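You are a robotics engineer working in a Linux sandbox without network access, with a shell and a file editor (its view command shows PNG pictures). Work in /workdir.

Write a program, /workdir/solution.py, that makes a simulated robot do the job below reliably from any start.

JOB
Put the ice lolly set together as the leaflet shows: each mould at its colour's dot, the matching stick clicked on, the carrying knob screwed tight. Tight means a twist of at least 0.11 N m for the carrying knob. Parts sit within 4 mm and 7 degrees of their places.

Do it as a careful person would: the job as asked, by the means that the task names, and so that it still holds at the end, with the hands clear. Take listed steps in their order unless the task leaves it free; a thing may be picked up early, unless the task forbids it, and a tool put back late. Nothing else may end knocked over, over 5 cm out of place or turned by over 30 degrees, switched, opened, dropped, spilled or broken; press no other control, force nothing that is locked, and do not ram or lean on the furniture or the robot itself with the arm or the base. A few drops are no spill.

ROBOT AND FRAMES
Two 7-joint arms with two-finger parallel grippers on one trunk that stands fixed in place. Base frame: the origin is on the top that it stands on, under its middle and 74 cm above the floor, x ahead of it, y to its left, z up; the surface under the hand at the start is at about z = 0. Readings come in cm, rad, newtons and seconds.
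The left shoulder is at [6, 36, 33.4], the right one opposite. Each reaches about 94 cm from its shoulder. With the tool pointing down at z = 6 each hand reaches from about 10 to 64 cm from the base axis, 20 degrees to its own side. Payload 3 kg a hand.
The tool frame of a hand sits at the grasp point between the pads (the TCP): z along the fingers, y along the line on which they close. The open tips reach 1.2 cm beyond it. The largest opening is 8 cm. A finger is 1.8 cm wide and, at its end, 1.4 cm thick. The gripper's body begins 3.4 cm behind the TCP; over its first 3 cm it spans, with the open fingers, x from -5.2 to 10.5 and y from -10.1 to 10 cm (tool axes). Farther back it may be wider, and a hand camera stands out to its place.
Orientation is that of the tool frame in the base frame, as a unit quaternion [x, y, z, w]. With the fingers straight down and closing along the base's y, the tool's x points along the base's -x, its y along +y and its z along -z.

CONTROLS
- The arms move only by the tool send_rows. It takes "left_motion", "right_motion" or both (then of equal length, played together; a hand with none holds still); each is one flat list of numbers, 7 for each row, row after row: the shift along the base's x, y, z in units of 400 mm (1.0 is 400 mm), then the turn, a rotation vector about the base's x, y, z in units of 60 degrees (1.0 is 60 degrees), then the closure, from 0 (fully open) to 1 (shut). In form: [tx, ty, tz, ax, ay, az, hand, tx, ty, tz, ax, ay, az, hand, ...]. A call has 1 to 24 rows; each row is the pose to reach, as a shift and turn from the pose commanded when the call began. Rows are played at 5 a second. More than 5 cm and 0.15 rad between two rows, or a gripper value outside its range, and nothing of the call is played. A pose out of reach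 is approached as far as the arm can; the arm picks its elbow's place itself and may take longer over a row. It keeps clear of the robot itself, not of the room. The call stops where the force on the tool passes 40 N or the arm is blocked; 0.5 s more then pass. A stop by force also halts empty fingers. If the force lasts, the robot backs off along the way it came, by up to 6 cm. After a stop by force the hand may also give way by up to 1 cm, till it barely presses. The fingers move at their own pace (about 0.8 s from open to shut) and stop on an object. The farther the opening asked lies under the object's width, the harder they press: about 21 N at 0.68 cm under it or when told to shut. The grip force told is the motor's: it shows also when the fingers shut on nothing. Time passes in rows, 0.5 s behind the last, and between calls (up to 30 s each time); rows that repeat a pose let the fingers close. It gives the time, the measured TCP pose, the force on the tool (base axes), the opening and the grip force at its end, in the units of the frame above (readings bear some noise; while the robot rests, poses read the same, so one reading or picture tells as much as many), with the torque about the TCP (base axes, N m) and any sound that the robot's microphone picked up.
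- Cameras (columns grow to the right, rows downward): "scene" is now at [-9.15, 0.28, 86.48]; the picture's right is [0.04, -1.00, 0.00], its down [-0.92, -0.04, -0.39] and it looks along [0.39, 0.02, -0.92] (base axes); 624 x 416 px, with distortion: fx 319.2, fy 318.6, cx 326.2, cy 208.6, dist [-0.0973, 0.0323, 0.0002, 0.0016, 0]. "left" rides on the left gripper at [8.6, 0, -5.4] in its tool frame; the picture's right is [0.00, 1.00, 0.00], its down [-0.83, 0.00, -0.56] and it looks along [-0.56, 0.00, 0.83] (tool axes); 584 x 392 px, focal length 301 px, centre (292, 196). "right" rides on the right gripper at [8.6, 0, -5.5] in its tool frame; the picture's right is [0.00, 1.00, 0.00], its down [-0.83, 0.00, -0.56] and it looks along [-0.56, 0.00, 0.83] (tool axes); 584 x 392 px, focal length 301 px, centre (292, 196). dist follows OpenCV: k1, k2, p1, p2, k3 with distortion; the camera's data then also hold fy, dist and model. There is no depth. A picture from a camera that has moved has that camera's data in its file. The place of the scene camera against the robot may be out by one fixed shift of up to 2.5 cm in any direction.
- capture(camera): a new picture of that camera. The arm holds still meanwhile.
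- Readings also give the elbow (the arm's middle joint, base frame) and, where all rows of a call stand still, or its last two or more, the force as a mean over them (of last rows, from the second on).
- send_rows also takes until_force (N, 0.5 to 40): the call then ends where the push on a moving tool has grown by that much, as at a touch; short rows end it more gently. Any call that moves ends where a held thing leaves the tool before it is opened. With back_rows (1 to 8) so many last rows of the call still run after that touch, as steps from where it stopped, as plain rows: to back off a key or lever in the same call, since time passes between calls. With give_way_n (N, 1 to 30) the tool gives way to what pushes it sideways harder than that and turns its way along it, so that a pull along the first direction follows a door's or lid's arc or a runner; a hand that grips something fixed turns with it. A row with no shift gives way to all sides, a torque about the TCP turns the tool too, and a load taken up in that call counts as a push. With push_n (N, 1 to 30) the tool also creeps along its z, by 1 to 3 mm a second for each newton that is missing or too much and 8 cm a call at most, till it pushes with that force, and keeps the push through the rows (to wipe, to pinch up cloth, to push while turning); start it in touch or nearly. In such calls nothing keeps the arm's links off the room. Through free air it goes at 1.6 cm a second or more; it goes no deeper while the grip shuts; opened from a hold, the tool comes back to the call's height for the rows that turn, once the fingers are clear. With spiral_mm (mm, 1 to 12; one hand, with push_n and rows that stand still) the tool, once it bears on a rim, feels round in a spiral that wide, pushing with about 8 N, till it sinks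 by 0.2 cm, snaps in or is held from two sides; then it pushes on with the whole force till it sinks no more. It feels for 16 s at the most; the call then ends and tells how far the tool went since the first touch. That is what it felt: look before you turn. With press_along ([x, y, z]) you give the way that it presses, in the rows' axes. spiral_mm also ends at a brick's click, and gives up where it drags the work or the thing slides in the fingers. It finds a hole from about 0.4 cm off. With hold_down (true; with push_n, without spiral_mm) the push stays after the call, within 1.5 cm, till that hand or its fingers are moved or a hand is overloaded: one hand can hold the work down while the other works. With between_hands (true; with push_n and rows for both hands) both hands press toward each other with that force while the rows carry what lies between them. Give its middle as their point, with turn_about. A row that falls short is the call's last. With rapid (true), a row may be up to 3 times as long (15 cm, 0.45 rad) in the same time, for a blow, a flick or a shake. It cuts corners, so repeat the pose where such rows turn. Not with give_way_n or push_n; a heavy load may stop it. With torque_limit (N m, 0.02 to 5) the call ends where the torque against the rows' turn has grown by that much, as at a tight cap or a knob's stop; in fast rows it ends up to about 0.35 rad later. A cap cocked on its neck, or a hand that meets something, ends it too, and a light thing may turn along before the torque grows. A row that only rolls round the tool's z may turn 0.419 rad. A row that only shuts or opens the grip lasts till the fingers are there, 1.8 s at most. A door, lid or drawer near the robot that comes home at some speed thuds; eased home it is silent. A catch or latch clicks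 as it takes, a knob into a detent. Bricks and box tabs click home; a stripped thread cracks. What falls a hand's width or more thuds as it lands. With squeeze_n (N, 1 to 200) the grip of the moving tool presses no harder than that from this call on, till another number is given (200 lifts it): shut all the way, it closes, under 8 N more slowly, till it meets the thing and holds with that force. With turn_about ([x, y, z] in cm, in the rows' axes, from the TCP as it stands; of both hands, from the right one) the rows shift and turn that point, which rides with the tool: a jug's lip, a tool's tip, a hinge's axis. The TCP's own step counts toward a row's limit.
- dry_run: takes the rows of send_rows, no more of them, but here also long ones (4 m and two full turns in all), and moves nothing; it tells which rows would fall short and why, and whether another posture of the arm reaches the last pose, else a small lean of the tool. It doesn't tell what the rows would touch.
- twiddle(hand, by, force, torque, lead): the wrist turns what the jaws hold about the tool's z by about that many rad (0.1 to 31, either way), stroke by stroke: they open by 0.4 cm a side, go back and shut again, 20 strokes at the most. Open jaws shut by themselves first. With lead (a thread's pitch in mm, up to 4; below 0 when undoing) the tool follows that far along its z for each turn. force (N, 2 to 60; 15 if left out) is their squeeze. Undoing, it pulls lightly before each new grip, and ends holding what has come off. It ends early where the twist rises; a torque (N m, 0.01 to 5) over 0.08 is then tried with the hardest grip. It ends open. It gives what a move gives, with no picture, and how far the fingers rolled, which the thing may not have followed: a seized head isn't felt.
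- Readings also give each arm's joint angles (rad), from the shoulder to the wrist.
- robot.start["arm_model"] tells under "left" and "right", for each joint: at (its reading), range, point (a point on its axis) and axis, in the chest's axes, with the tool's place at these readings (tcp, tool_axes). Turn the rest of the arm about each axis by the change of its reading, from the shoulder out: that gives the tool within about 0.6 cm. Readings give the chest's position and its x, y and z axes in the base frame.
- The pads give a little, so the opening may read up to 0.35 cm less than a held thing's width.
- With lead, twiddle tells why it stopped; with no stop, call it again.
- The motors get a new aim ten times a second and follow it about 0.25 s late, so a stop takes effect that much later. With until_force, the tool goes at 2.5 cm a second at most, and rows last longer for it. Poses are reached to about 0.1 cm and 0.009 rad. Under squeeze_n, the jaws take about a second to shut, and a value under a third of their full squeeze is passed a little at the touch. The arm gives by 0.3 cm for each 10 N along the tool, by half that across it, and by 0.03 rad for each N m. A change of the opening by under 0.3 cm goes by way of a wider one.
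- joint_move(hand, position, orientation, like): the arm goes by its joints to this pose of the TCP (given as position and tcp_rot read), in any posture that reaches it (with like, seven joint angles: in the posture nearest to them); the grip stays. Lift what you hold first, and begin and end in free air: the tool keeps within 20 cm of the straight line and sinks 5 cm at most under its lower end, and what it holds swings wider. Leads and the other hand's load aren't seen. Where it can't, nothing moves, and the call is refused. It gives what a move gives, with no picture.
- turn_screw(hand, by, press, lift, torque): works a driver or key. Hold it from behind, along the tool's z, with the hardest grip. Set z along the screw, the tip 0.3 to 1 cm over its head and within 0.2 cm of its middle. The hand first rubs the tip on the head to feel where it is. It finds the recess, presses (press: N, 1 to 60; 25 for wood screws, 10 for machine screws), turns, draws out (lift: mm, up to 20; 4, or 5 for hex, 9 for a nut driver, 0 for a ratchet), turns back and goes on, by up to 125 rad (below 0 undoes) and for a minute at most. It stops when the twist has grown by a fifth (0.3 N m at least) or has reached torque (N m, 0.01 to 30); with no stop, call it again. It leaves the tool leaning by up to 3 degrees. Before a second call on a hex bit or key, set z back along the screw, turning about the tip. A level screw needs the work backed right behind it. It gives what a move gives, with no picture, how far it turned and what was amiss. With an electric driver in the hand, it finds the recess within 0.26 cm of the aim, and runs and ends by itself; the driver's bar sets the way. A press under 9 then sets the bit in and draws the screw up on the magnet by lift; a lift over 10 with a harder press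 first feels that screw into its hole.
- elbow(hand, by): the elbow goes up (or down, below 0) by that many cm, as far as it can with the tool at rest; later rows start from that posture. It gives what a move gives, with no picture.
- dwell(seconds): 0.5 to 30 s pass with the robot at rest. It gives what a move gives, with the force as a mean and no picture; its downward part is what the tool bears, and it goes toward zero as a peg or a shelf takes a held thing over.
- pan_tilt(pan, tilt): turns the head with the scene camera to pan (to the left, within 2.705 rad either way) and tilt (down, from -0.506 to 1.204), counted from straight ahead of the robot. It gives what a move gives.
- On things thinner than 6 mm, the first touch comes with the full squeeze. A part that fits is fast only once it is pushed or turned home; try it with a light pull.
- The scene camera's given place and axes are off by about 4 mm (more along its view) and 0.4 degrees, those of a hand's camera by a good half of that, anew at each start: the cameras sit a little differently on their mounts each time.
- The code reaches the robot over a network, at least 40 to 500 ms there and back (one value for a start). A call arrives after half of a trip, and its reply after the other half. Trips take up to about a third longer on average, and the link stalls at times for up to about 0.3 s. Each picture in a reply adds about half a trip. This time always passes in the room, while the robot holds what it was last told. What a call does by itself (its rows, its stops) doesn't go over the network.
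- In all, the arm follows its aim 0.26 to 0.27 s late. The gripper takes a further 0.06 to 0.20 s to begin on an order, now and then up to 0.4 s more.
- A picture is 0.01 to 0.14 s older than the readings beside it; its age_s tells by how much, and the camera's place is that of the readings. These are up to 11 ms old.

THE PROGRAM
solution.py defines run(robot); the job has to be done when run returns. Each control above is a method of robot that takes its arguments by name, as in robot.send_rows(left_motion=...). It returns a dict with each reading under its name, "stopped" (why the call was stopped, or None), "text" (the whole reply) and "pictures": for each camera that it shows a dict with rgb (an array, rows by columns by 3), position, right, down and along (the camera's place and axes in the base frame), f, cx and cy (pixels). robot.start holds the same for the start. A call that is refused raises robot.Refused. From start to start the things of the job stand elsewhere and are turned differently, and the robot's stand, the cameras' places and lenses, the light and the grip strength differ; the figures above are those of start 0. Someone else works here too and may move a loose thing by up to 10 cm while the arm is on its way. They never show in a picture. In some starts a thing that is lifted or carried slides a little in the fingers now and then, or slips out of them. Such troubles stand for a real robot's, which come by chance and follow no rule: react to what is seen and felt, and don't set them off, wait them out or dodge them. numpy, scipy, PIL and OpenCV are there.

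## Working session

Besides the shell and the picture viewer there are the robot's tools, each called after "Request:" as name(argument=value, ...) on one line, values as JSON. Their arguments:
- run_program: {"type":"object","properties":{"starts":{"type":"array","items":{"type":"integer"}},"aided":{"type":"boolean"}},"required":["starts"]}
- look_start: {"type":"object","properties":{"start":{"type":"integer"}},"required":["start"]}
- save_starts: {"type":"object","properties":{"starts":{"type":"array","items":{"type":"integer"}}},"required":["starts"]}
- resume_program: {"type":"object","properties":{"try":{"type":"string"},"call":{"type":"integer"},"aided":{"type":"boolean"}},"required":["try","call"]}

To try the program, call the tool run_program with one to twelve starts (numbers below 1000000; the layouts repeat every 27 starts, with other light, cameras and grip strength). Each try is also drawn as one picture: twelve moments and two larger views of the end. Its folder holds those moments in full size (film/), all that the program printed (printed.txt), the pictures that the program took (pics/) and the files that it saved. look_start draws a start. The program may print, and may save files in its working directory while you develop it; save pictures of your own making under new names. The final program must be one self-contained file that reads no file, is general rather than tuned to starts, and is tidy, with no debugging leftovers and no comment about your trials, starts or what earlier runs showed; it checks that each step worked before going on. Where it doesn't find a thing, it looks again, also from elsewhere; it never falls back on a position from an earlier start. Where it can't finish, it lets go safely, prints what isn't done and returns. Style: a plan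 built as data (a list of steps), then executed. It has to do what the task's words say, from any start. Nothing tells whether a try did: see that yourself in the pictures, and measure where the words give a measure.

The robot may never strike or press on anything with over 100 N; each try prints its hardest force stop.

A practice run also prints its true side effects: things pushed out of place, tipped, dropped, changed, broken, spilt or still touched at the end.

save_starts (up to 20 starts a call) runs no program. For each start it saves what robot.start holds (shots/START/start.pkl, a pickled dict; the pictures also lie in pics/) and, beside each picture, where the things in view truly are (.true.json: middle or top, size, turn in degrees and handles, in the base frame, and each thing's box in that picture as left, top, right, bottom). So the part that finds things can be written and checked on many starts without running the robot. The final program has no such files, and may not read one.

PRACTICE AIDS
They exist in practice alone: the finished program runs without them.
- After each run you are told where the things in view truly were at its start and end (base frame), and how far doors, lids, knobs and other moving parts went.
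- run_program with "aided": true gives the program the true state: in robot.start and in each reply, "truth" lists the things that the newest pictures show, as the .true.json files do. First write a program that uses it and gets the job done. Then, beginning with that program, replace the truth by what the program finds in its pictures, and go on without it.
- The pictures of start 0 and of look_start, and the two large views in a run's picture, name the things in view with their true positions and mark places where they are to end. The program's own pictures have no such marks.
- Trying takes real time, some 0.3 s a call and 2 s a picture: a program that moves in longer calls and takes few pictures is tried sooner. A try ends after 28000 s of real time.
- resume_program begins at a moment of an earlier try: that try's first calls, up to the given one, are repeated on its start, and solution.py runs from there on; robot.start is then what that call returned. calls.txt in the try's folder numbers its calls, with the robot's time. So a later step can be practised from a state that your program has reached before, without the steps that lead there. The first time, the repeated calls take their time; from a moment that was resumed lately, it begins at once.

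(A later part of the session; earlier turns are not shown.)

```bash
cd /workdir; cat src/80_handling.py src/90_plan.py tools/devlog.py tools/x_knob.py tools/rl.py build.py py
```

```text
# ----------------------------------------------------------------------------
# Handling the parts.
# ----------------------------------------------------------------------------

TOUCH = 3.5

# How far above its seat a part begins to fit closely, how far above it comes to rest when
# pushed, and with how many newtons.
Fitting = namedtuple("Fitting", "entry rest push")
FITTINGS = {MOULD: Fitting(4.7, 0.0, 5), STICK: Fitting(0.7, 0.0, 12), KNOB: Fitting(1.3, 0.87, 5)}

KNOB_GRIP, KNOB_OPENING = 4.4, 4.4
TIGHT = 0.18


class Worker:
    def __init__(self, link):
        self.scene = Scene(link.start)
        self.robot = Robot(link, self.scene)
        self.eyes, self.planner = Eyes(self.robot), Planner(self.robot)

    def get_ready(self):
        """Takes both hands up and back, clear of whatever may stand on the table."""
        for hand in self.robot.hands:
            up = raised(hand.aim, max(0, 36 - hand.aim[2, 3]))
            self.robot.glide(hand, up, step=4)
            if up[0, 3] > 52:
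                self.robot.glide(hand, shift(52 - up[0, 3], 0, 2) @ up, step=4)
            self.robot.rest(hand)

    def let_go(self, hand):
        """Opens the fingers and draws them back."""
        self.robot.jaws(hand, hand.release)
        hand.load = None
        self.robot.glide(hand, backed(hand.aim, HOVER))

    def take(self, hand, grip, part_pose):
        """Goes in from hovering and shuts the fingers; backs out if that fails."""
        robot, tool = self.robot, part_pose @ grip.tool
        hand.release = grip.opening
        robot.glide(hand, backed(tool, HOVER))
        reply = robot.glide(hand, tool, step=0.8, until_force=TOUCH)
        if reply["stopped"] and length(hand.tool[:3, 3] - tool[:3, 3]) > 0.35:
            self.let_go(hand)
            raise Trouble("the fingers met something on the way in")
        robot.jaws(hand, 0)
        if grip.width > 0.6 and hand.opening < 0.08:
            self.let_go(hand)
            raise Trouble("the fingers shut on nothing")

    def pick_up(self, part):
        robot = self.robot
        self.eyes.locate(part)
        hand, grip, posture, way_out = self.planner.pick(part)
        part.failed_grips.append(part.pose @ grip.tool)
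        robot.jaws(hand, grip.opening)
        robot.go(hand, posture, backed(part.pose @ grip.tool, HOVER))
        self.eyes.confirm(hand, part)
        if self.planner.surroundings(part)[0].gap(gripper(grip.opening).at(part.pose @ grip.tool)) < -0.1:
            raise Trouble("there is less room than it seemed")
        self.take(hand, grip, part.pose)
        hand.load, hand.held, start = part, inverse(grips_of(part.shape).tool[grip.number]), hand.aim
        part.forget()
        for by in way_out:
            if robot.glide(hand, shift(by) @ start, step=0.8, until_force=10)["stopped"]:
                self.scene.outdated = True
                self.let_go(hand)
                raise Trouble("it did not come away")
        return hand

    def check_load(self, hand, views=None):
        """Measures how the load lies in the fingers; gives it up if that cannot be made out."""
        seen = self.eyes.inspect(hand, views or [self.robot.picture(hand, hand.load)])
        if seen is not None and seen < 0.45:
            self.put_down(hand)
            raise Trouble("it is not in the fingers as it should be")

    def put_down(self, hand):
        """Lays whatever the fingers hold on a free spot of the table."""
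        robot, self.scene.outdated = self.robot, True
        if hand.opening > 0.08:
            spots = lattice(np.arange(20, 50, 3), np.arange(-48, 49, 3), [3])
            room = (self.scene.solids() + self.scene.feet)[1:].distances(spots).min(-1)
            spots = spots[np.argsort(0.02 * length(spots - hand.tool[:3, 3]) + 0.1 * spots[:, 1].clip(10) - room.clip(0, 13))[:8]]
            tools = (shift(spots)[:, None] @ turn(1, np.pi) @ turn(2, np.arange(8) * np.pi / 4)).reshape(-1, 4, 4)
            q, cost = self.planner.reach(hand, np.stack([tools, raised(tools, 10)], 1))
            best = (cost + 0.02 * np.arange(len(cost))).argmin()
            if cost[best] == np.inf:
                raise NoWay("no place to lay it down")
            robot.go(hand, q[best], raised(tools[best], 10))
            robot.glide(hand, raised(tools[best], -1.4), step=0.6, until_force=TOUCH - 1)
        hand.release = min(hand.opening + 2.5, WIDEST)
        self.let_go(hand)

    def pass_over(self, giver):
        """Gives the load to the other hand, which takes it in a better grip."""
        robot, taker, part = self.robot, self.robot.other(giver), giver.load
        grip, giver_posture, giver_tool, taker_posture, taker_tool = self.planner.passing(giver, giver.release)
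        robot.jaws(taker, grip.opening)
        robot.go(giver, giver_posture, giver_tool)
        robot.travel(taker, taker_posture, taker_tool)
        self.check_load(giver, [robot.picture(hand, part) for hand in (giver, taker)])
        tool = giver.tool @ giver.held @ grip.tool
        if gripper(giver.release).at(giver.tool).gap(gripper(grip.opening).at(tool)) < 0.2:
            raise Trouble("it has slid in the fingers")
        self.take(taker, grip, giver.tool @ giver.held)
        taker.load, taker.held = part, inverse(grip.tool)
        self.let_go(giver)
        return taker

    def bring(self, part):
        """Brings a part above its seat in a grip that can set it in; gives the hand and that seat."""
        if self.scene.outdated:
            self.eyes.survey(OVERVIEW)
        hand = self.robot.holder(part) or self.pick_up(part)
        for _ in range(4):
            self.check_load(hand)
            (cost,), (posture,), (seat,) = self.planner.settings(hand, part, inverse(hand.held)[None], [hand.release])
            if cost < 2.5 * PASSING_COST:
                self.robot.go(hand, posture, raised(self.scene.rack.pose @ seat @ inverse(hand.held), RISE))
                return hand, seat
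            hand = self.pass_over(hand)
        raise Trouble("no grip was found to set it in with")

    def lower(self, hand, seat):
        """Lowers the load into its seat and pushes it home; comes back up if it does not go in."""
        robot, part, fitting = self.robot, hand.load, FITTINGS[hand.load.shape]
        view = robot.picture(hand, part)
        self.check_load(hand, [view])
        target = self.eyes.find_seat(hand, view, seat)
        goal = target @ inverse(hand.held)
        if self.scene.in_rack().gap(gripper(hand.release).at(goal)) < 0.1:
            raise Trouble("it has slid in the fingers")
        robot.glide(hand, raised(goal, RISE))
        aim = goal
        if not robot.glide(hand, raised(goal, fitting.entry + 0.5), step=0.5, until_force=TOUCH)["stopped"]:
            aim = shift((hand.aim - hand.tool)[:3, 3] * [1, 1, 0]) @ goal
            robot.glide(hand, raised(aim, -0.7), step=0.3, until_force=fitting.push)
        if abs(hand.tool[2, 3] - goal[2, 3] - fitting.rest) > 0.35:
            robot.glide(hand, raised(aim, RISE))
            raise Trouble("it did not go into its seat")
        return target

    def set_in(self, part):
        """Sets a mould into the rack, or clicks a stick onto its mould."""
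        hand, seat = self.bring(part)
        target = self.lower(hand, seat)
        self.let_go(hand)
        part.pose, part.match, part.is_set = target, 1.0, True
        if not self.eyes.sits_right(part, [self.robot.picture(hand)]):
            part.is_set = False
            raise self.eyes.lose_track(part)

    def screw_on(self, part):
        """Sets the knob on its stud and turns it, stroke by stroke, till it is tight."""
        robot = self.robot
        hand, seat = self.bring(part)
        target = self.lower(hand, seat)
        print("knob on", hand.tool[:3, 3], hand.q)
        part.pose, part.match, part.is_set = target, 1.0, True
# ----------------------------------------------------------------------------
# The job.
# ----------------------------------------------------------------------------

Step = namedtuple("Step", "action part text")

LEAFLET_ORDER = ("yellow", "orange", "red", "purple", "blue", "green")
PLAN = ([Step(Worker.set_in, f"{colour} mould", f"set the {colour} mould at its dot") for colour in LEAFLET_ORDER]
        + [Step(Worker.set_in, f"{colour} stick", f"click the {colour} stick on") for colour in LEAFLET_ORDER]
        + [Step(Worker.screw_on, "knob", "screw the carrying knob tight")])
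ATTEMPTS = 8


def carry_out(worker, step):
    """Tries a step until it has been seen to work; tells whether it has."""
    part = worker.scene.parts[step.part]
    for _ in range(ATTEMPTS):
        if part.is_set:
            break
        try:
            step.action(worker, part)
        except Trouble as trouble:
            print(f"Trying to {step.text}: {trouble}.")
    return part.is_set


def run(robot):
    worker = Worker(robot)
    worker.get_ready()
    all(carry_out(worker, step) for step in PLAN)
    undone = [step.text for step in PLAN if not worker.scene.parts[step.part].is_set]
    print("Not done: " + "; ".join(undone) + "." if undone else "The lolly set is put together.")
# ---- development logging (never part of the final program)
import pickle, time, traceback
np.set_printoptions(precision=2, suppress=True, linewidth=200)
_LOG = dict(events=[], pics=[]); _OUT = open('dev.txt', 'w'); _S = dict(truth={}, t=0.0, n=0, w=None)
def _say(*a): print(f"[{_S['n']} {_S['t']:.0f}s]", *a, file=_OUT, flush=True)
def _true(part):
    return _S['truth'].get('carrying knob' if part.name == 'knob' else 'lolly rack' if part.name == 'rack' else part.name.replace(' ', ' lolly '))
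def _err(part, T):
    t = _true(part)
    if t is None or T is None: return ''
    yaw = (np.degrees(np.arctan2(T[1, 0], T[0, 0])) - t['yaw'] + 90) % 180 - 90
    return f" ERR {T[:3, 3] - t['centre']} tilt {np.degrees(np.arccos(T[2, 2].clip(-1, 1))):.0f}/{t['tilt']} yaw {yaw:.0f}"
def _state(w):
    s = w.scene
    return dict(parts={n: (p.pose, p.match, p.is_set) for n, p in s.parts.items()}, rack=s.rack.pose, stand=s.stand.pose, leaf=s.leaflet.pose,
                heaps=(s.heaps.T, s.heaps.half), table=(s.back, s.right, s.left),
                hands={h.name: dict(q=h.q, tool=h.tool, opening=h.opening, held=h.held, load=h.load and h.load.name, release=h.release, off=h.lens.offset, gains=h.lens.gains) for h in w.robot.hands})
class _Link:
    def __init__(s, link): s.link, s.start, s.Refused = link, link.start, link.Refused
    def __getattr__(s, name):
        def call(**k):
            _S['n'] += 1
            try: r = getattr(s.link, name)(**k)
            except s.link.Refused as e:
                _say('REFUSED', name, str(e)[:200]); raise
            _S['t'] = r.get('time', _S['t'])
            if name == 'capture':
                _S['truth'] = {t['name']: t for t in r.get('truth') or []}
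                p = dict(r['pictures'][k['camera']]); p['rgb'] = cv2.imencode('.png', np.asarray(p['rgb']))[1]
                _LOG['pics'].append(dict(n=_S['n'], cam=k['camera'], pic=p, truth=_S['truth'], state=_state(_S['w'])))
                _say('  pic', len(_LOG['pics']) - 1, k['camera'])
            else:
                h = k.get('hand') or ('left' if 'left_motion' in k else 'right')
                _say('  ', name, h, np.array(r[h + '_position']), 'o', r[h + '_opening'], 'F', r[h + '_wrist_force'], 'Tz', r[h + '_wrist_torque'][2],
                     {a: b for a, b in k.items() if a not in ('hand', 'position', 'like', 'orientation') and 'motion' not in a} or '', r['stopped'] or '', r.get('heard') or '',
                     f"dq {np.abs(np.array(r[h + '_joint angles']) - k['like']).max():.2f}" if 'like' in k else '')
            return r
        return call
def _wrap(cls, name, show):
    f = getattr(cls, name)
    def g(self, *a, **k):
        t = time.process_time(); r = f(self, *a, **k)
        _say(name, show(self, r, *a, **k), f'({time.process_time() - t:.1f}s)'); return r
    setattr(cls, name, g)
def _grip(g, sh):
    b = grips_of(sh)[g.number]
    return f"z{b.tool[2, 3]:.1f} w{g.width} p{np.degrees(np.arccos(-b.tool[2, 2].clip(-1, 1))):.0f} s{g.short} k{np.degrees(apart(b.tool, g.tool)[1]):.0f}"
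_wrap(Planner, 'pick', lambda s, r, p: (_LOG['events'].append(('pick', p.name, _state(_S['w']))), f'{p.name} {r[0].name} {_grip(r[1], p.shape)} q{r[2]}')[1])
_wrap(Planner, 'passing', lambda s, r, g, o: f'{_grip(r[0], g.load.shape)}')
_wrap(Eyes, 'survey', lambda s, r, o: (_LOG['events'].append(('survey', '', _state(_S['w']))), ' '.join(f'{n[:3]}{n.split()[-1][0]}:{p.match:.2f}' for n, p in s.scene.parts.items()))[1])
_wrap(Eyes, 'refit', lambda s, r, p, v, *a: f'{p.name} {r[1]:.2f} moved {difference(p.pose, r[0])}' + _err(p, r[0]))
_wrap(Eyes, 'inspect', lambda s, r, h, v: f'{h.load.name} {r and round(r, 2)} held {h.held[:3, 3]} z{h.held[:3, 2]}' + _err(h.load, h.tool @ h.held))
_wrap(Eyes, 'find_seat', lambda s, r, h, v, seat: f'{r[:3, 3]}' + (_err(s.scene.parts[h.load.colour + ' mould'], raised(r, -3.1)) if h.load.shape is STICK else _err(s.scene.rack, raised(s.scene.rack.pose, 3.2))))
_wrap(Eyes, 'sits_right', lambda s, r, p, v: f'{p.name} {r} off {(inverse(s.scene.rack.pose @ p.seat) @ p.pose)[:3, 3]}' + _err(p, p.pose))
_winit = Worker.__init__
def _init(self, link): _winit(self, link); _S['w'] = self
Worker.__init__ = _init
_print = print
def print(*a, **k):
    _print(*a, **k)
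    if 'file' not in k: _say('PRINT', *a)
_run = run
def run(robot):
    _LOG['start'] = {k: v for k, v in robot.start.items() if k != 'pictures'}
    try: _run(_Link(robot))
    except Exception: print(traceback.format_exc()[-900:])
    finally:
        _LOG['events'].append(('end', '', _state(_S['w']))); pickle.dump(_LOG, open('log.pkl', 'wb')); _print(f"calls {_S['n']} pics {len(_LOG['pics'])} cpu {time.process_time():.0f}")
def _screw(self, part):
    robot = self.robot
    hand, seat = self.bring(part)
    target = self.lower(hand, seat)
    print("knob on", hand.tool[:3, 3], hand.q, hand.held[:3, 3], target[:3, 3])
    def roll(by, step, **o):
        n = int(np.ceil(abs(by) / step))
        r = robot.rows(hand, [hand.aim @ turn(2, by * k / n) for k in range(1, n + 1)], **o)
        return r
    def state(tag, r):
        tr = {t['name']: t for t in robot.link.capture(camera=hand.name).get('truth') or []}
        k, rk = tr.get('carrying knob', {}), tr.get('lolly rack', {})
        print(tag, hand.tool[:3, 3], 'q7', round(hand.q[6], 2), 'T', r[hand.name + '_wrist_torque'], 'F', r[hand.name + '_wrist_force'], 'o', hand.opening, k.get('centre'), k.get('yaw'), k.get('tilt'), rk.get('yaw'), r['stopped'], r.get('heard'))
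    r = robot.jaws(hand, KNOB_OPENING); state('open', r)
    robot.glide(hand, shift(target[:3, 3] + (KNOB_GRIP + 0.87) * EZ) @ frame_along(-EZ, hand.tool[:3, 0]))
    sign = hand.arm.mirror
    for stroke in range(7):
        back = np.floor((hand.q[6] * sign + 2.6) / (np.pi / 6)) * np.pi / 6
        if back > 0: roll(-back, 0.41)
        robot.jaws(hand, 0)
        r = roll(5.0, 0.41, push_n=10, torque_limit=0.12)
        state(f'stroke {stroke}', r)
        if stroke == 0: print(r['text'][:900])
        if r['stopped']: break
        robot.jaws(hand, KNOB_OPENING)
    for stroke in range(4):
        robot.jaws(hand, KNOB_OPENING)
        roll(-np.floor((hand.q[6] * sign + 2.6) / (np.pi / 6)) * np.pi / 6, 0.41)
        robot.jaws(hand, 0)
        for k in range(3):
            r = roll(1.6, 0.08, push_n=10, torque_limit=0.08)
            if r['stopped']: break
        state(f'slow {stroke}', r)
        if r['stopped']: break
    print(r['text'][:900])
    if hand.q[6] * sign > 1.5:
        robot.jaws(hand, KNOB_OPENING); roll(-np.pi / 2, 0.41); robot.jaws(hand, 0)
    for k in range(8):
        r = robot.rows(hand, [hand.aim @ turn(2, 0.1)] * 5, push_n=15); state(f'step {k}', r)
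    part.pose, part.match, part.is_set = target, 1.0, True
    hand.release = KNOB_OPENING; self.let_go(hand)
PLAN = [Step(Worker.set_in, "orange mould", "orange"), Step(Worker.set_in, "orange stick", "stick"), Step(_screw, "knob", "knob")]
ATTEMPTS = 3
"""Replay loader for runs made with devlog."""
from dev import *
class Link:
    def __init__(s,d): s.start=d
class Run:
    def __init__(s,name):
        s.dir=f'/workdir/runs/{name}' if not name.startswith('/') else name
        s.start=int(re.search(r'start(\d+)',name).group(1)); s.L=pickle.load(open(s.dir+'/log.pkl','rb'))
        s.d=s.L.get('start') or pickle.load(open(f'/workdir/shots/{s.start%27}/start.pkl','rb')); s.pics=s.L['pics']; s.events=s.L['events']
    def worker(s,st):
        w=Worker(Link(s.d)); sc=w.scene
        sc.rack.pose,sc.stand.pose,sc.leaflet.pose=st['rack'],st['stand'],st['leaf']; sc.heaps=Boxes(*st['heaps']); sc.back,sc.right,sc.left=st['table']
        if st['leaf'] is not None: sc.unseen=Boxes(); sc.outdated=False
        for n,p in sc.parts.items(): p.pose,p.match,p.is_set=st['parts'][n]
        for h in w.robot.hands:
            x=st['hands'][h.name]; h.q,h.tool,h.opening,h.held,h.release=x['q'],x['tool'],x['opening'],x['held'],x['release']; h.aim=h.tool
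            h.load=sc.parts[x['load']] if x['load'] else None; h.lens.offset,h.lens.gains=x['off'],x['gains']
        return w
    def view(s,k,w=None,of_load=True):
        """worker at picture k (or the lenses of w), hand, view, truth"""
        P=s.pics[k]; w2=s.worker(P['state']); h=w2.robot.hands[P['cam']=='right']
        p=dict(P['pic']); p['rgb']=cv2.imdecode(p['rgb'],1)
        ld=next((x.load for x in w2.robot.hands if x.load),None) if of_load else None
        v=View(p,h.tool,(w or w2).robot.hands[P['cam']=='right'].lens,joined(x.outline(ld) for x in w2.robot.hands)); v.k=k
        return w2,h,v,P['truth']
def tname(n): return 'carrying knob' if n=='knob' else 'lolly rack' if n=='rack' else n.replace(' ',' lolly ')
def show_edges(v,edges,T,sc=3,centre=None,size=(500,900)):
    im=cv2.resize(v.rgb[...,::-1].astype(np.uint8),None,fx=sc,fy=sc,interpolation=cv2.INTER_CUBIC)
    for e in edges:
        if e.view is not v: continue
        for (u,x),wt in zip((e.pixels+.5)*sc,e.weights):
            if wt>0.05: cv2.circle(im,(int(u),int(x)),1+int(wt>0.5),(0,0,255),-1)
        for u,x in (v.project(apply(T,e.points))[0]+.5)*sc: cv2.circle(im,(int(u),int(x)),1,(255,0,0),-1)
    u,x=((v.project(np.asarray(T[:3,3] if centre is None else centre))[0])*sc).clip(-1e4,1e4)
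    return cv2.warpAffine(im,np.float32([[1,0,size[0]/2-u],[0,1,size[1]/2-x]]),size)
import glob,sys
def build(out='solution.py',extra=(),upto='99'):
    parts=[open(f).read().strip('\n') for f in sorted(glob.glob('/workdir/src/*.py')) if f.split('/')[-1][:2]<=upto]+[open(f).read().strip('\n') for f in extra]
    open('/workdir/'+out,'w').write('\n\n\n'.join(parts)+'\n')
if __name__=='__main__':
    build('core.py'); build('solution.py',sys.argv[1:])
#!/bin/bash
cd /workdir; OMP_NUM_THREADS=1 OPENBLAS_NUM_THREADS=1 PYTHONPATH=$PYTHONPATH:/workdir:/workdir/tools exec python "$@"
```

```bash
cd /workdir; cat tools/dev.py tools/testplan.py tools/testfind.py; ls runs; du -sh runs; df -h . | tail -1
```

```text
import sys; sys.path[:0]=['/workdir','/workdir/tools']
from core import *
import pickle,glob,time,re
def truth(L): return {t['name']:t for l in L for t in (l.get('truth') or [])}
def tp(t,z=None): return flat_pose(t['centre'][0],t['centre'][1],np.radians(t['yaw']),t['centre'][2] if z is None else z)
def load(f):
    L=pickle.load(open(f,'rb')); s=int(re.search(r'start(\d+)',f).group(1))
    d=pickle.load(open(f'/workdir/shots/{s%27}/start.pkl','rb')); hands=[Hand(h,d) for h in HANDS]
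    lens={h:Lens() for h in HANDS}; V=[]
    for l in L:
        if l['cam']=='scene': continue
        for h in hands: h.q=l['q'][h.name]; h.tool=l['tool'][h.name]; h.opening=l['opening'][h.name]
        v=View(l['pic'],l['tool'][l['cam']],lens[l['cam']],joined(h.outline() for h in hands)); v.tag=l['tag']; v.cam=l['cam']; v.log=l; V.append(v)
    return V,lens,truth(L),d,hands
def draw(view,items,sc=2,centre=None,size=None):
    """items: (shape,T,bgr)"""
    im=cv2.resize(view.rgb[...,::-1].astype(np.uint8),None,fx=sc,fy=sc,interpolation=cv2.INTER_CUBIC)
    for shape,T,col in items:
        if T is None: continue
        p,n=silhouette(view,shape,T)
        for u,v in (view.project(apply(T,p))[0]+.5)*sc:
            if abs(u)<1e4 and abs(v)<1e4: cv2.circle(im,(int(u),int(v)),1,col,-1)
    if centre is not None:
        u,v=((view.project(np.asarray(centre))[0])*sc).clip(-1e4,1e4); im=cv2.warpAffine(im,np.float32([[1,0,size/2-u],[0,1,size/2-v]]),(size,size))
    return im
def tile(ims,cols,out):
    ims=list(ims)
    while len(ims)%cols: ims.append(ims[0]*0)
    cv2.imwrite(out,np.vstack([np.hstack(ims[k:k+cols]) for k in range(0,len(ims),cols)]))
FILES=sorted(glob.glob('/workdir/runs/008_*/log.pkl'),key=lambda f:int(re.search(r'start(\d+)',f).group(1)))
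from dev import *
from multiprocessing import Pool
class Link:
    def __init__(s,d): s.start=d
def setup(f):
    s=int(re.search(r'start(\d+)',f).group(1)); d=pickle.load(open(f'/workdir/shots/{s%27}/start.pkl','rb'))
    F=pickle.load(open(f[:-7]+'found.pkl','rb')); sc=Scene(d); sc.unseen=Boxes()
    sc.rack.pose,sc.leaflet.pose,sc.stand.pose=F['rack'],F['leaf'],F['stand']; sc.heaps=Boxes(*F['heaps']); sc.back,sc.right,sc.left=F['table']
    for n,p in sc.parts.items(): p.pose,p.match=F['res'][n]
    R=Robot(Link(d),sc)
    for h in R.hands: h.q=RESTING.copy(); h.tool=h.arm.tool(h.q)
    return s,sc,R,Planner(R)
def desc(g,sh):
    b=grips_of(sh)[g.number]; return f"z{b.tool[2,3]:.1f}w{g.width}p{np.degrees(np.arccos(-b.tool[2,2].clip(-1,1))):.0f}"+(f"s{g.short}" if g.short else '')+(f"k{np.degrees(apart(b.tool,g.tool)[1]):.0f}" if g.cost>b.cost else '')
def one(f):
    s,sc,R,P=setup(f); out=[]; t0=time.time()
    for n in [f'{c} {k}' for k in ('mould','stick') for c in ('yellow','orange','red','purple','blue','green')]+['knob']:
        p=sc.parts[n]; t=time.time(); o=f'{n[:3]}{n.split()[-1][0]} t{np.degrees(np.arccos(p.pose[2,2])):.0f}: '
        try:
            h,g,q,w=P.pick(p); o+=h.name[0]+desc(g,p.shape)+(f' out{w[0].round(0)}' if length(w[0])>1 else '')
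            p.pose=None; h.load,h.held,h.opening=p,inverse(grips_of(p.shape).tool[g.number]),g.width; k=0
            for k in range(3):
                c,q,seat=P.settings(h,p,grips_of(p.shape).tool[g.number][None],[g.opening])
                if c[0]<np.inf: break
                g,qa,Ta,qb,Tb=P.passing(h,g.opening); h.load=None; h=R.other(h); h.load,h.held,h.opening=p,inverse(grips_of(p.shape).tool[g.number]),g.width; o+=' > '+h.name[0]+desc(g,p.shape)
            o+=f' set{c[0]:.1f}'; odd=k or c[0]>1.5 or g.cost>0.7
        except Trouble as e: o+=' TROUBLE '+str(e); odd=1
        for h in R.hands: h.load=None
        p.pose=sc.rack.pose@p.seat
        if odd: out.append('\n   '+o+f' {time.time()-t:.0f}s')
    return f'start {s} {time.time()-t0:.0f}s'+''.join(out)
if __name__=='__main__':
    print([len(grips_of(s)) for s in (MOULD,STICK,KNOB)])
    fs=[f for f in FILES if not any(a.isdigit() for a in sys.argv) or re.search(r'start(\d+)',f).group(1) in sys.argv]
    for o in Pool(2).imap(one,fs): print(o,flush=True)
from dev import *
from multiprocessing import Pool
cv2.setNumThreads(1)
def tname(p): return 'carrying knob' if p.name=='knob' else p.name.replace(' ',' lolly ')
def one(f):
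    V,lens,Tr,d,hands=load(f); S=[v for v in V if v.tag=='survey']; t=time.time(); A=[v for v in V if v.tag in('survey','rack')]
    if 'all' in sys.argv: A=V
    for h in HANDS: lens[h].balance([v for v in S if v.cam==h])
    sc=Scene(d); R=find_rack(S); e=difference(R,tp(Tr['lolly rack'],0)); out=[f' rack {e[[0,1,5]].round(2)} t{time.time()-t:.0f}']
    sc.rack.pose=calibrate([v for v in V if v.tag in('survey','rack')],list(lens.values()),R,Boxes())
    sc.find_furniture(S); sc.find_parts(A,list(sc.parts.values())); res={}
    for p in sc.parts.values():
        T=p.pose; q=p.match; tr=Tr[tname(p)]; res[p.name]=(T,q)
        if T is None: out.append(f'\n    {p.name} NONE'); continue
        e=T[:3,3]-tr['centre']; tilt=np.degrees(np.arccos(T[2,2])); yaw=(np.degrees(np.arctan2(T[1,0],T[0,0]))-tr['yaw']+90)%180-90
        bad=length(e)>.3 or abs(tilt-tr['tilt'])>5 or q<.6 or (tr['tilt']<5 and p.shape is not KNOB and abs(yaw)>4)
        if bad: out.append(f"\n    {p.name} q{q:.2f} e{e.round(2)} tilt {tilt:.0f}/{tr['tilt']} yaw {yaw:.0f}")
        p.views=[]
    pickle.dump(dict(res=res,rack=sc.rack.pose,leaf=sc.leaflet.pose,stand=sc.stand.pose,heaps=(sc.heaps.T,sc.heaps.half),table=(sc.back,sc.right,sc.left),off={h:(lens[h].offset,lens[h].gains) for h in HANDS}),open(f[:-7]+'found.pkl','wb'))
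    return f[18:26]+' t%.0f '%(time.time()-t)+''.join(out)
if __name__=='__main__':
    fs=[f for f in FILES if not any(a.isdigit() for a in sys.argv) or re.search(r'start(\d+)',f).group(1) in sys.argv]
    for o in Pool(2).imap(one,fs): print(o,flush=True)
003_start0
004_start0
005_start13
005_start15
006_start3
006_start4
007_start13
008_start0
008_start1
008_start11
008_start14
008_start15
008_start17
008_start19
008_start2
008_start23
008_start24
008_start6
008_start9
009_start15
009_start2
009_start23
009_start24
010_start15
010_start2
010_start24
011_start15
012_start2
521M	runs
/dev/vda        252G  2.0G   80G   3% /
```

View /workdir/start0/pics/000_scene.png

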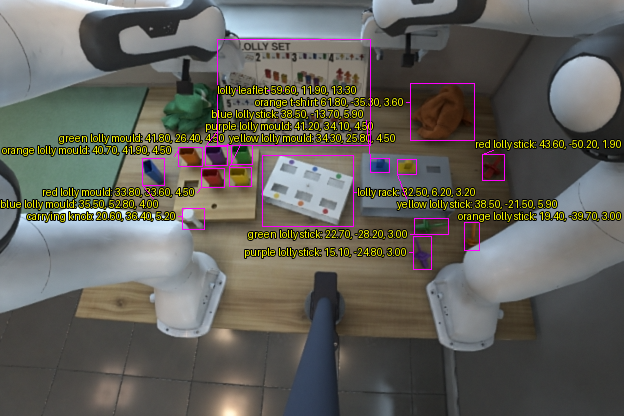

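```bash
cd /workdir; for s in 15 24 2; do echo == $s; grep -v '\]    \|\]   pic' runs/010_start$s/dev.txt | cut -c1-210 | head -40; done
```

```text
== 15
[2 1s] REFUSED joint_move it found no way there; nothing moved
[41 113s] survey redm:0.87 oram:0.84 yelm:0.87 grem:0.88 blum:0.86 purm:0.88 reds:0.82 oras:0.65 yels:0.47 gres:0.87 blus:0.86 purs:0.80 knok:0.78 (41.9s)
[41 113s] pick orange mould left z3.6 w2.5 p0 s0.0 k0 q[-0.1  -0.12  0.1   2.86  0.03  0.41 -1.79] (4.7s)
[46 130s] refit orange mould 1.00 moved [-0.06  0.03  0.11  0.   -0.   -0.  ] ERR [0.09 0.06 0.01] tilt 0/0 yaw -1 (0.1s)
[53 143s] inspect orange mould 0.87 held [-0.15 -0.04  3.66] z[ 0.01  0.01 -1.  ] ERR [-0.02 -0.14 -0.02] tilt 0/0 yaw 0 (0.2s)
[56 148s] inspect orange mould 0.72 held [-0.15 -0.05  3.66] z[ 0.01  0.01 -1.  ] ERR [-0.01  0.05 -0.05] tilt 0/1 yaw -1 (0.2s)
[56 148s] find_seat [27.19  2.76  4.5 ] ERR [ 0.11  0.02 -0.  ] tilt 0/0 yaw 0 (0.1s)
[62 162s] sits_right orange mould True off [0.3  0.01 0.06] ERR [ 0.1  -0.06  0.06] tilt 1/0 yaw 0 (0.1s)
[62 162s] pick orange stick left z3.3 w1.2 p0 s0.0 k0 q[ 1.13  1.08  0.16  0.87 -0.16  1.22 -0.36] (11.5s)
[65 180s] refit orange stick 0.97 moved [-0.03 -0.12 -0.15  0.04  0.   -0.01] ERR [ 0.   -0.08 -0.22] tilt 3/0 yaw 1 (0.1s)
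[72 194s] inspect orange stick 0.93 held [ 0.05 -0.01  3.23] z[ 0.04 -0.   -1.  ] ERR [-0.05 -0.17 -0.26] tilt 1/0 yaw -1 (0.1s)
[74 199s] inspect orange stick 0.81 held [-0.07 -0.    2.99] z[ 0.14  0.   -0.99] ERR [ 0.15 -0.19  0.07] tilt 6/1 yaw -1 (0.1s)
[74 199s] find_seat [27.34  2.59  7.6 ] ERR [ 0.04 -0.01 -0.  ] tilt 0/0 yaw 0 (0.2s)
[80 211s] sits_right orange stick True off [ 0.21  0.   -0.19] ERR [ 0.22 -0.23 -0.39] tilt 2/4 yaw -0 (0.1s)
[80 211s] pick knob right z4.4 w3.1 p0 s0.0 k0 q[ 0.64  0.9   0.86  1.53 -0.74  1.07 -3.09] (14.9s)
[86 241s] refit knob 0.86 moved [-0.05 -0.25 -0.   -0.07 -0.01  0.01] ERR [ 0.04 -0.33 -0.17] tilt 4/0 yaw 14 (0.1s)
[93 255s] inspect knob 0.74 held [ 0.69 -0.07  4.73] z[-0.05  0.01 -1.  ] ERR [0.   0.54 0.87] tilt 1/0 yaw 14 (0.2s)
[96 261s] inspect knob 0.48 held [ 0.67 -0.06  5.82] z[-0.2   0.   -0.98] ERR [0.44 0.17 0.14] tilt 9/2 yaw 12 (1.4s)
[96 261s] find_seat [24.78  0.35 10.15] ERR [ 0.08  0.05 -0.  ] tilt 0/0 yaw 0 (0.1s)
[100 274s] PRINT Trying to knob: it did not go into its seat.
[101 274s] inspect knob 0.59 held [ 0.49 -0.04  5.89] z[-0.17 -0.   -0.98] ERR [0.39 0.17 0.05] tilt 2/8 yaw 11 (1.3s)
[103 277s] inspect knob 0.51 held [ 0.58 -0.04  5.89] z[-0.2  -0.01 -0.98] ERR [0.44 0.19 0.02] tilt 1/7 yaw 12 (1.4s)
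[103 277s] find_seat [24.79  0.39 10.15] ERR [ 0.09  0.09 -0.  ] tilt 0/0 yaw 0 (0.1s)
[107 289s] PRINT Trying to knob: it did not go into its seat.
[108 289s] inspect knob 0.56 held [ 0.45 -0.03  5.89] z[-0.16 -0.   -0.99] ERR [0.42 0.18 0.07] tilt 2/9 yaw 12 (1.7s)
[110 292s] inspect knob 0.51 held [ 0.4  -0.03  5.96] z[-0.16 -0.01 -0.99] ERR [ 0.33  0.17 -0.06] tilt 1/7 yaw 12 (1.5s)
[110 292s] find_seat [24.8   0.37 10.15] ERR [ 0.1   0.07 -0.  ] tilt 0/0 yaw 0 (0.1s)
[114 304s] PRINT Trying to knob: it did not go into its seat.
[114 304s] PRINT Not done: knob.
== 24
[3 3s] REFUSED joint_move it found no way there; nothing moved
[41 106s] survey redm:0.88 oram:0.88 yelm:0.83 grem:0.87 blum:0.86 purm:0.88 reds:0.74 oras:0.72 yels:0.80 gres:0.87 blus:0.83 purs:0.84 knok:0.79 (35.2s)
[41 106s] pick orange mould left z3.6 w4.5 p30 s0.0 k0 q[-0.62  0.03  0.21  2.64 -0.06  1.    0.01] (4.1s)
[46 120s] refit orange mould 0.95 moved [-0.01 -0.09  0.08 -0.   -0.    0.  ] ERR [-0.06  0.12  0.15] tilt 2/0 yaw 0 (0.1s)
[53 133s] inspect orange mould 0.85 held [-1.81 -0.07  3.09] z[ 0.52  0.02 -0.86] ERR [ 0.03 -0.03  0.1 ] tilt 0/0 yaw -0 (0.2s)
[56 138s] inspect orange mould 0.78 held [-1.98 -0.02  2.96] z[ 0.56  0.01 -0.83] ERR [ 0.12 -0.28  0.15] tilt 3/0 yaw 1 (0.2s)
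[56 138s] find_seat [33.54 -1.94  4.5 ] ERR [-0.01 -0.02  0.  ] tilt 0/0 yaw 0 (0.1s)
[60 146s] PRINT Trying to orange: it did not go into its seat.
[61 146s] inspect orange mould 0.77 held [-1.96 -0.02  2.97] z[ 0.56  0.01 -0.83] ERR [ 0.14 -0.16  0.06] tilt 1/4 yaw 0 (0.1s)
[63 148s] inspect orange mould 0.77 held [-1.96 -0.02  2.97] z[ 0.56  0.01 -0.83] ERR [ 0.15 -0.14  0.05] tilt 1/4 yaw 0 (0.2s)
[63 148s] find_seat [33.55 -1.9   4.5 ] ERR [-0.    0.03  0.  ] tilt 0/0 yaw 0 (0.1s)
[67 156s] PRINT Trying to orange: it did not go into its seat.
[68 156s] inspect orange mould 0.77 held [-1.96 -0.01  2.98] z[ 0.56  0.01 -0.83] ERR [ 0.13 -0.12  0.03] tilt 1/4 yaw 1 (0.1s)
[70 157s] inspect orange mould 0.77 held [-1.96 -0.01  2.98] z[ 0.55  0.01 -0.83] ERR [ 0.12 -0.13  0.04] tilt 1/3 yaw 0 (0.2s)
[70 157s] find_seat [33.52 -1.9   4.5 ] ERR [-0.03  0.02  0.  ] tilt 0/0 yaw 0 (0.1s)
[74 164s] PRINT Trying to orange: it did not go into its seat.
[74 164s] PRINT Not done: orange; stick; knob.
== 2
[7 14s] PRINT ~^^^^^^^^^^^^^^
  File "solution.py", line 1896, in run
    worker.get_ready()
    ~~~~~~~~~~~~~~~~^^
  File "solution.py", line 1734, in get_ready
    self.robot.rest(hand)
    ~~~~~~~~~~~~~~~^^^^^^
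  File "solution.py", line 1266, in rest
    self.travel(hand, RESTING)
    ~~~~~~~~~~~^^^^^^^^^^^^^^^
  File "solution.py", line 1246, in travel
    if all(self.swing(hand, q, T) for q, T in zip(legs, tools)):
       ~~~^^^^^^^^^^^^^^^^^^^^^^^^^^^^^^^^^^^^^^^^^^^^^^^^^^^^^
  File "solution.py", line 1246, in <genexpr>
    if all(self.swing(hand, q, T) for q, T in zip(legs, tools)):
           ~~~~~~~~~~^^^^^^^^^^^^
  File "solution.py", line 1261, in swing
    raise Trouble(f"the {hand.name} arm was stopped: {reply['stopped']}")
<run_path>.Trouble: the right arm was stopped: stopped (right hand): the arm was blocked (forearm on something outside); the commanded pose is now the measured one
```

```bash
cd /workdir; cat runs/0*/dev.txt | grep -o "stopped.*" | sed 's/[0-9.]\+/N/g' | cut -c1-260 | sort | uniq -c; sed -n '/pick knob/,/did not go/p' runs/010_start15/dev.txt | cut -c1-200; sed -n '/find_seat \[27.34/,/sits_right/p' runs/010_start15/dev.txt | cut -c1-200; cat runs/011_start15/printed.txt | cut -c1-400 | head -30
```

```text
      1 stopped (right hand): the arm was blocked (forearm on something outside); the commanded pose is now the measured one  dq N
      5 stopped in row N (left hand): the force on the tool changed by as much as was asked; the commanded pose now lies on the row's line, as far along as the tool got  
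     42 stopped in row N (right hand): the force on the tool changed by as much as was asked; the commanded pose now lies on the row's line, as far along as the tool got  
      1 stopped: stopped (right hand): the arm was blocked (forearm on something outside); the commanded pose is now the measured one
      1 stopped: {reply['stopped']}")
[80 211s] pick knob right z4.4 w3.1 p0 s0.0 k0 q[ 0.64  0.9   0.86  1.53 -0.74  1.07 -3.09] (14.9s)
[81 228s]    send_rows right [ 57.02 -35.96  68.53] o 4.49 F [-0.8, 0.4, 0.7] Tz 0.0    
[82 232s]    joint_move left [57.01 35.95 68.52] o 2.67 F [-0.3, -0.8, 0.2] Tz 0.0    dq 0.01
[83 236s]    joint_move right [ 45.41 -20.4   84.57] o 4.49 F [0.7, 0.9, -0.2] Tz 0.01    dq 0.02
[84 238s]    joint_move right [55.06 10.88 50.7 ] o 4.49 F [-0.4, 0.1, 0.1] Tz -0.03    dq 0.00
[85 241s]    joint_move right [25.59 31.36 14.96] o 4.49 F [0.2, 0.1, 0.8] Tz 0.01    dq 0.01
[86 241s]   pic 20 right
[86 241s] refit knob 0.86 moved [-0.05 -0.25 -0.   -0.07 -0.01  0.01] ERR [ 0.04 -0.33 -0.17] tilt 4/0 yaw 14 (0.1s)
[87 243s]    send_rows right [25.33 31.61 14.92] o 4.49 F [0.6, -0.4, 1.0] Tz -0.03    
[88 246s]    send_rows right [25.47 31.6  11.36] o 4.49 F [0.5, -0.2, -0.3] Tz -0.02 {'until_force': 3.5}   
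[89 248s]    send_rows right [25.49 31.59 11.36] o 2.92 F [-0.3, -0.1, 0.0] Tz 0.04    
[90 249s]    send_rows right [25.56 31.51 11.46] o 2.92 F [-0.1, 0.5, 0.6] Tz 0.0 {'until_force': 10}   
[91 252s]    send_rows right [25.58 31.57 15.2 ] o 2.92 F [0.6, 0.0, 0.0] Tz 0.03 {'until_force': 10}   
[92 255s]    send_rows right [25.56 31.5  19.34] o 2.92 F [0.0, -0.2, 0.2] Tz 0.01 {'until_force': 10}   
[93 255s]   pic 21 right
[93 255s] inspect knob 0.74 held [ 0.69 -0.07  4.73] z[-0.05  0.01 -1.  ] ERR [0.   0.54 0.87] tilt 1/0 yaw 14 (0.2s)
[94 259s]    joint_move right [24.33  0.17 48.87] o 2.91 F [0.3, 0.0, 0.0] Tz 0.0    dq 0.01
[95 261s]    joint_move right [24.38  0.18 22.88] o 2.91 F [-0.2, 0.0, -0.1] Tz -0.01    dq 0.02
[96 261s]   pic 22 right
[96 261s] inspect knob 0.48 held [ 0.67 -0.06  5.82] z[-0.2   0.   -0.98] ERR [0.44 0.17 0.14] tilt 9/2 yaw 12 (1.4s)
[96 261s] find_seat [24.78  0.35 10.15] ERR [ 0.08  0.05 -0.  ] tilt 0/0 yaw 0 (0.1s)
[97 265s]    send_rows right [25.28  0.42 24.05] o 2.91 F [0.0, -1.4, 0.6] Tz 0.02    
[98 269s]    send_rows right [25.38  0.37 17.74] o 2.91 F [0.8, 0.3, -0.1] Tz 0.01 {'until_force': 3.5}   
[99 271s]    send_rows right [25.27  0.48 16.2 ] o 2.91 F [0.3, 0.3, 0.1] Tz -0.02 {'until_force': 5} stopped in row 8 (right hand): the force on the tool changed by as much as was asked; the commande
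[100 274s]    send_rows right [25.18  0.29 23.92] o 2.91 F [-0.2, 0.0, -0.4] Tz -0.01    
[100 274s] PRINT Trying to knob: it did not go into its seat.
[74 199s] find_seat [27.34  2.59  7.6 ] ERR [ 0.04 -0.01 -0.  ] tilt 0/0 yaw 0 (0.2s)
[75 202s]    send_rows left [27.61  2.4  18.63] o 1.17 F [-0.5, -0.5, 0.4] Tz -0.03    
[76 206s]    send_rows left [27.55  2.5  11.84] o 1.17 F [0.5, -0.5, 0.7] Tz 0.03 {'until_force': 3.5}   
[77 208s]    send_rows left [27.66  2.16 10.77] o 1.17 F [-0.4, 0.4, 3.3] Tz 0.0 {'until_force': 12} stopped in row 7 (left hand): the force on the tool changed by as much as was asked; the commanded 
[78 209s]    send_rows left [27.55  2.24 10.76] o 2.67 F [0.1, -0.1, -0.2] Tz 0.0    
[79 211s]    send_rows left [28.11  1.66 15.66] o 2.67 F [-0.2, -0.2, -1.1] Tz 0.01    
[80 211s]   pic 19 left
[80 211s] sits_right orange stick True off [ 0.21  0.   -0.19] ERR [ 0.22 -0.23 -0.39] tilt 2/4 yaw -0 (0.1s)
['right hand out of reach, approached as far as the arm can', 'chest position', 'chest axes', 'head pan, tilt', 'arm_model']
(0, 0, -5) right hand would fall short: row 1, 2, 3, 4, 5, 6 (row 1: the arm would meet the robot's body; short by 0.8 cm and 0.0 rad; no clear posture reaches the last pose from here; it does with the tool turned by [-0.017, 0.262, -0.017] rad about the base axes)
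(1, 0, -5) right hand would fall short: row 1, 2, 3, 4, 5, 6 (row 1: the arm would meet the robot's body; short by 0.9 cm and 0.0 rad; another posture of the arm reaches the last pose)
(2, 0, -5) right hand would fall short: row 1, 2, 3, 4, 5, 6 (row 1: the arm would meet the robot's body; short by 0.9 cm and 0.0 rad; another posture of the arm reaches the last pose)
(3, 0, -5) every row is in reach
(0, -2, -5) right hand would fall short: row 1, 2, 3, 4, 5, 6 (row 1: the arm would meet the robot's body; short by 0.9 cm and 0.0 rad; another posture of the arm reaches the last pose)
(0, 2, -5) right hand would fall short: row 1, 2, 3, 4, 5, 6 (row 1: the arm would meet the robot's body; short by 0.9 cm and 0.0 rad; no clear posture reaches the last pose from here; it does with the tool turned by [0.175, 0.192, -0.017] rad about the base axes)
(-2, 0, 0) right hand would fall short: row 1, 2, 3, 4, 5, 6 (row 1: the arm would meet the robot's body; short by 0.3 cm and 0.0 rad; no clear posture reaches the last pose from here; it does with the tool turned by [-0.017, 0.262, -0.017] rad about the base axes)
(-4, 0, 0) right hand would fall short: row 1, 2, 3, 4, 5, 6 (row 1: the arm would meet the robot's body; short by 0.7 cm and 0.0 rad; no clear posture reaches the last pose from here; it does with the tool turned by [-0.017, 0.262, -0.017] rad about the base axes)
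(0, 4, 0) right hand would fall short: row 1, 2, 3, 4, 5, 6 (row 1: the arm would meet the robot's body; short by 0.7 cm and 0.0 rad; no clear posture reaches the last pose from here; it does with the tool turned by [0.175, 0.192, -0.017] rad about the base axes)
time: 243.0
left_position: [57.06, 35.94, 68.45]
left_tcp_rot: [-0.001, 0.981, -0.001, 0.196]
left_wrist_force: [0.5, 0.2, -0.5]
left_wrist_torque: [0.02, -0.02, -0.04]
left_opening: 2.66
left_gripper_force: 0.0
left_joint angles: [0.009, -0.251, -0.007, 1.555, -0.002, 1.443, 0.003]
left_elbow: [5.88, 36.34, 66.08]
right_position: [25.46, 31.58, 11.36]
right_tcp_rot: [0.682, 0.731, -0.021, 0.027]
right_wrist_force: [0.4, 1.3, -0.3]
right_wrist_torque: [0.0, -0.01, -0.04]
right_opening: 4.38
right_gripper_force: 0.1
right_joint angles: [0.703, 0.974, 0.81, 1.447, -0.764, 1.119, -3.101]
right_elbow: [24.64, -12.52, 46.63]
right hand out of reach, approached as far as the arm can: row 1 (row 1:
{'stopped': None, 'time': 243.0, 'right_position': [25.46, 31.58, 11.36], 'right_tcp_rot': [0.682, 0.731, -0.021, 0.027], 'right_wrist_force': [0.4, 1.3, -0.3], 'right_wrist_torque': [0.0, -0.01, -0.04], 'right_opening': 4.38, 'right_gripper_force': 0.1, 'right_joint angles': [0.703, 0.974, 0.81, 1.447, -0.764, 1.119, -3.101], 'right_elbow': [24.64, -12.52, 46.63], 'right hand out of reach, approa
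```

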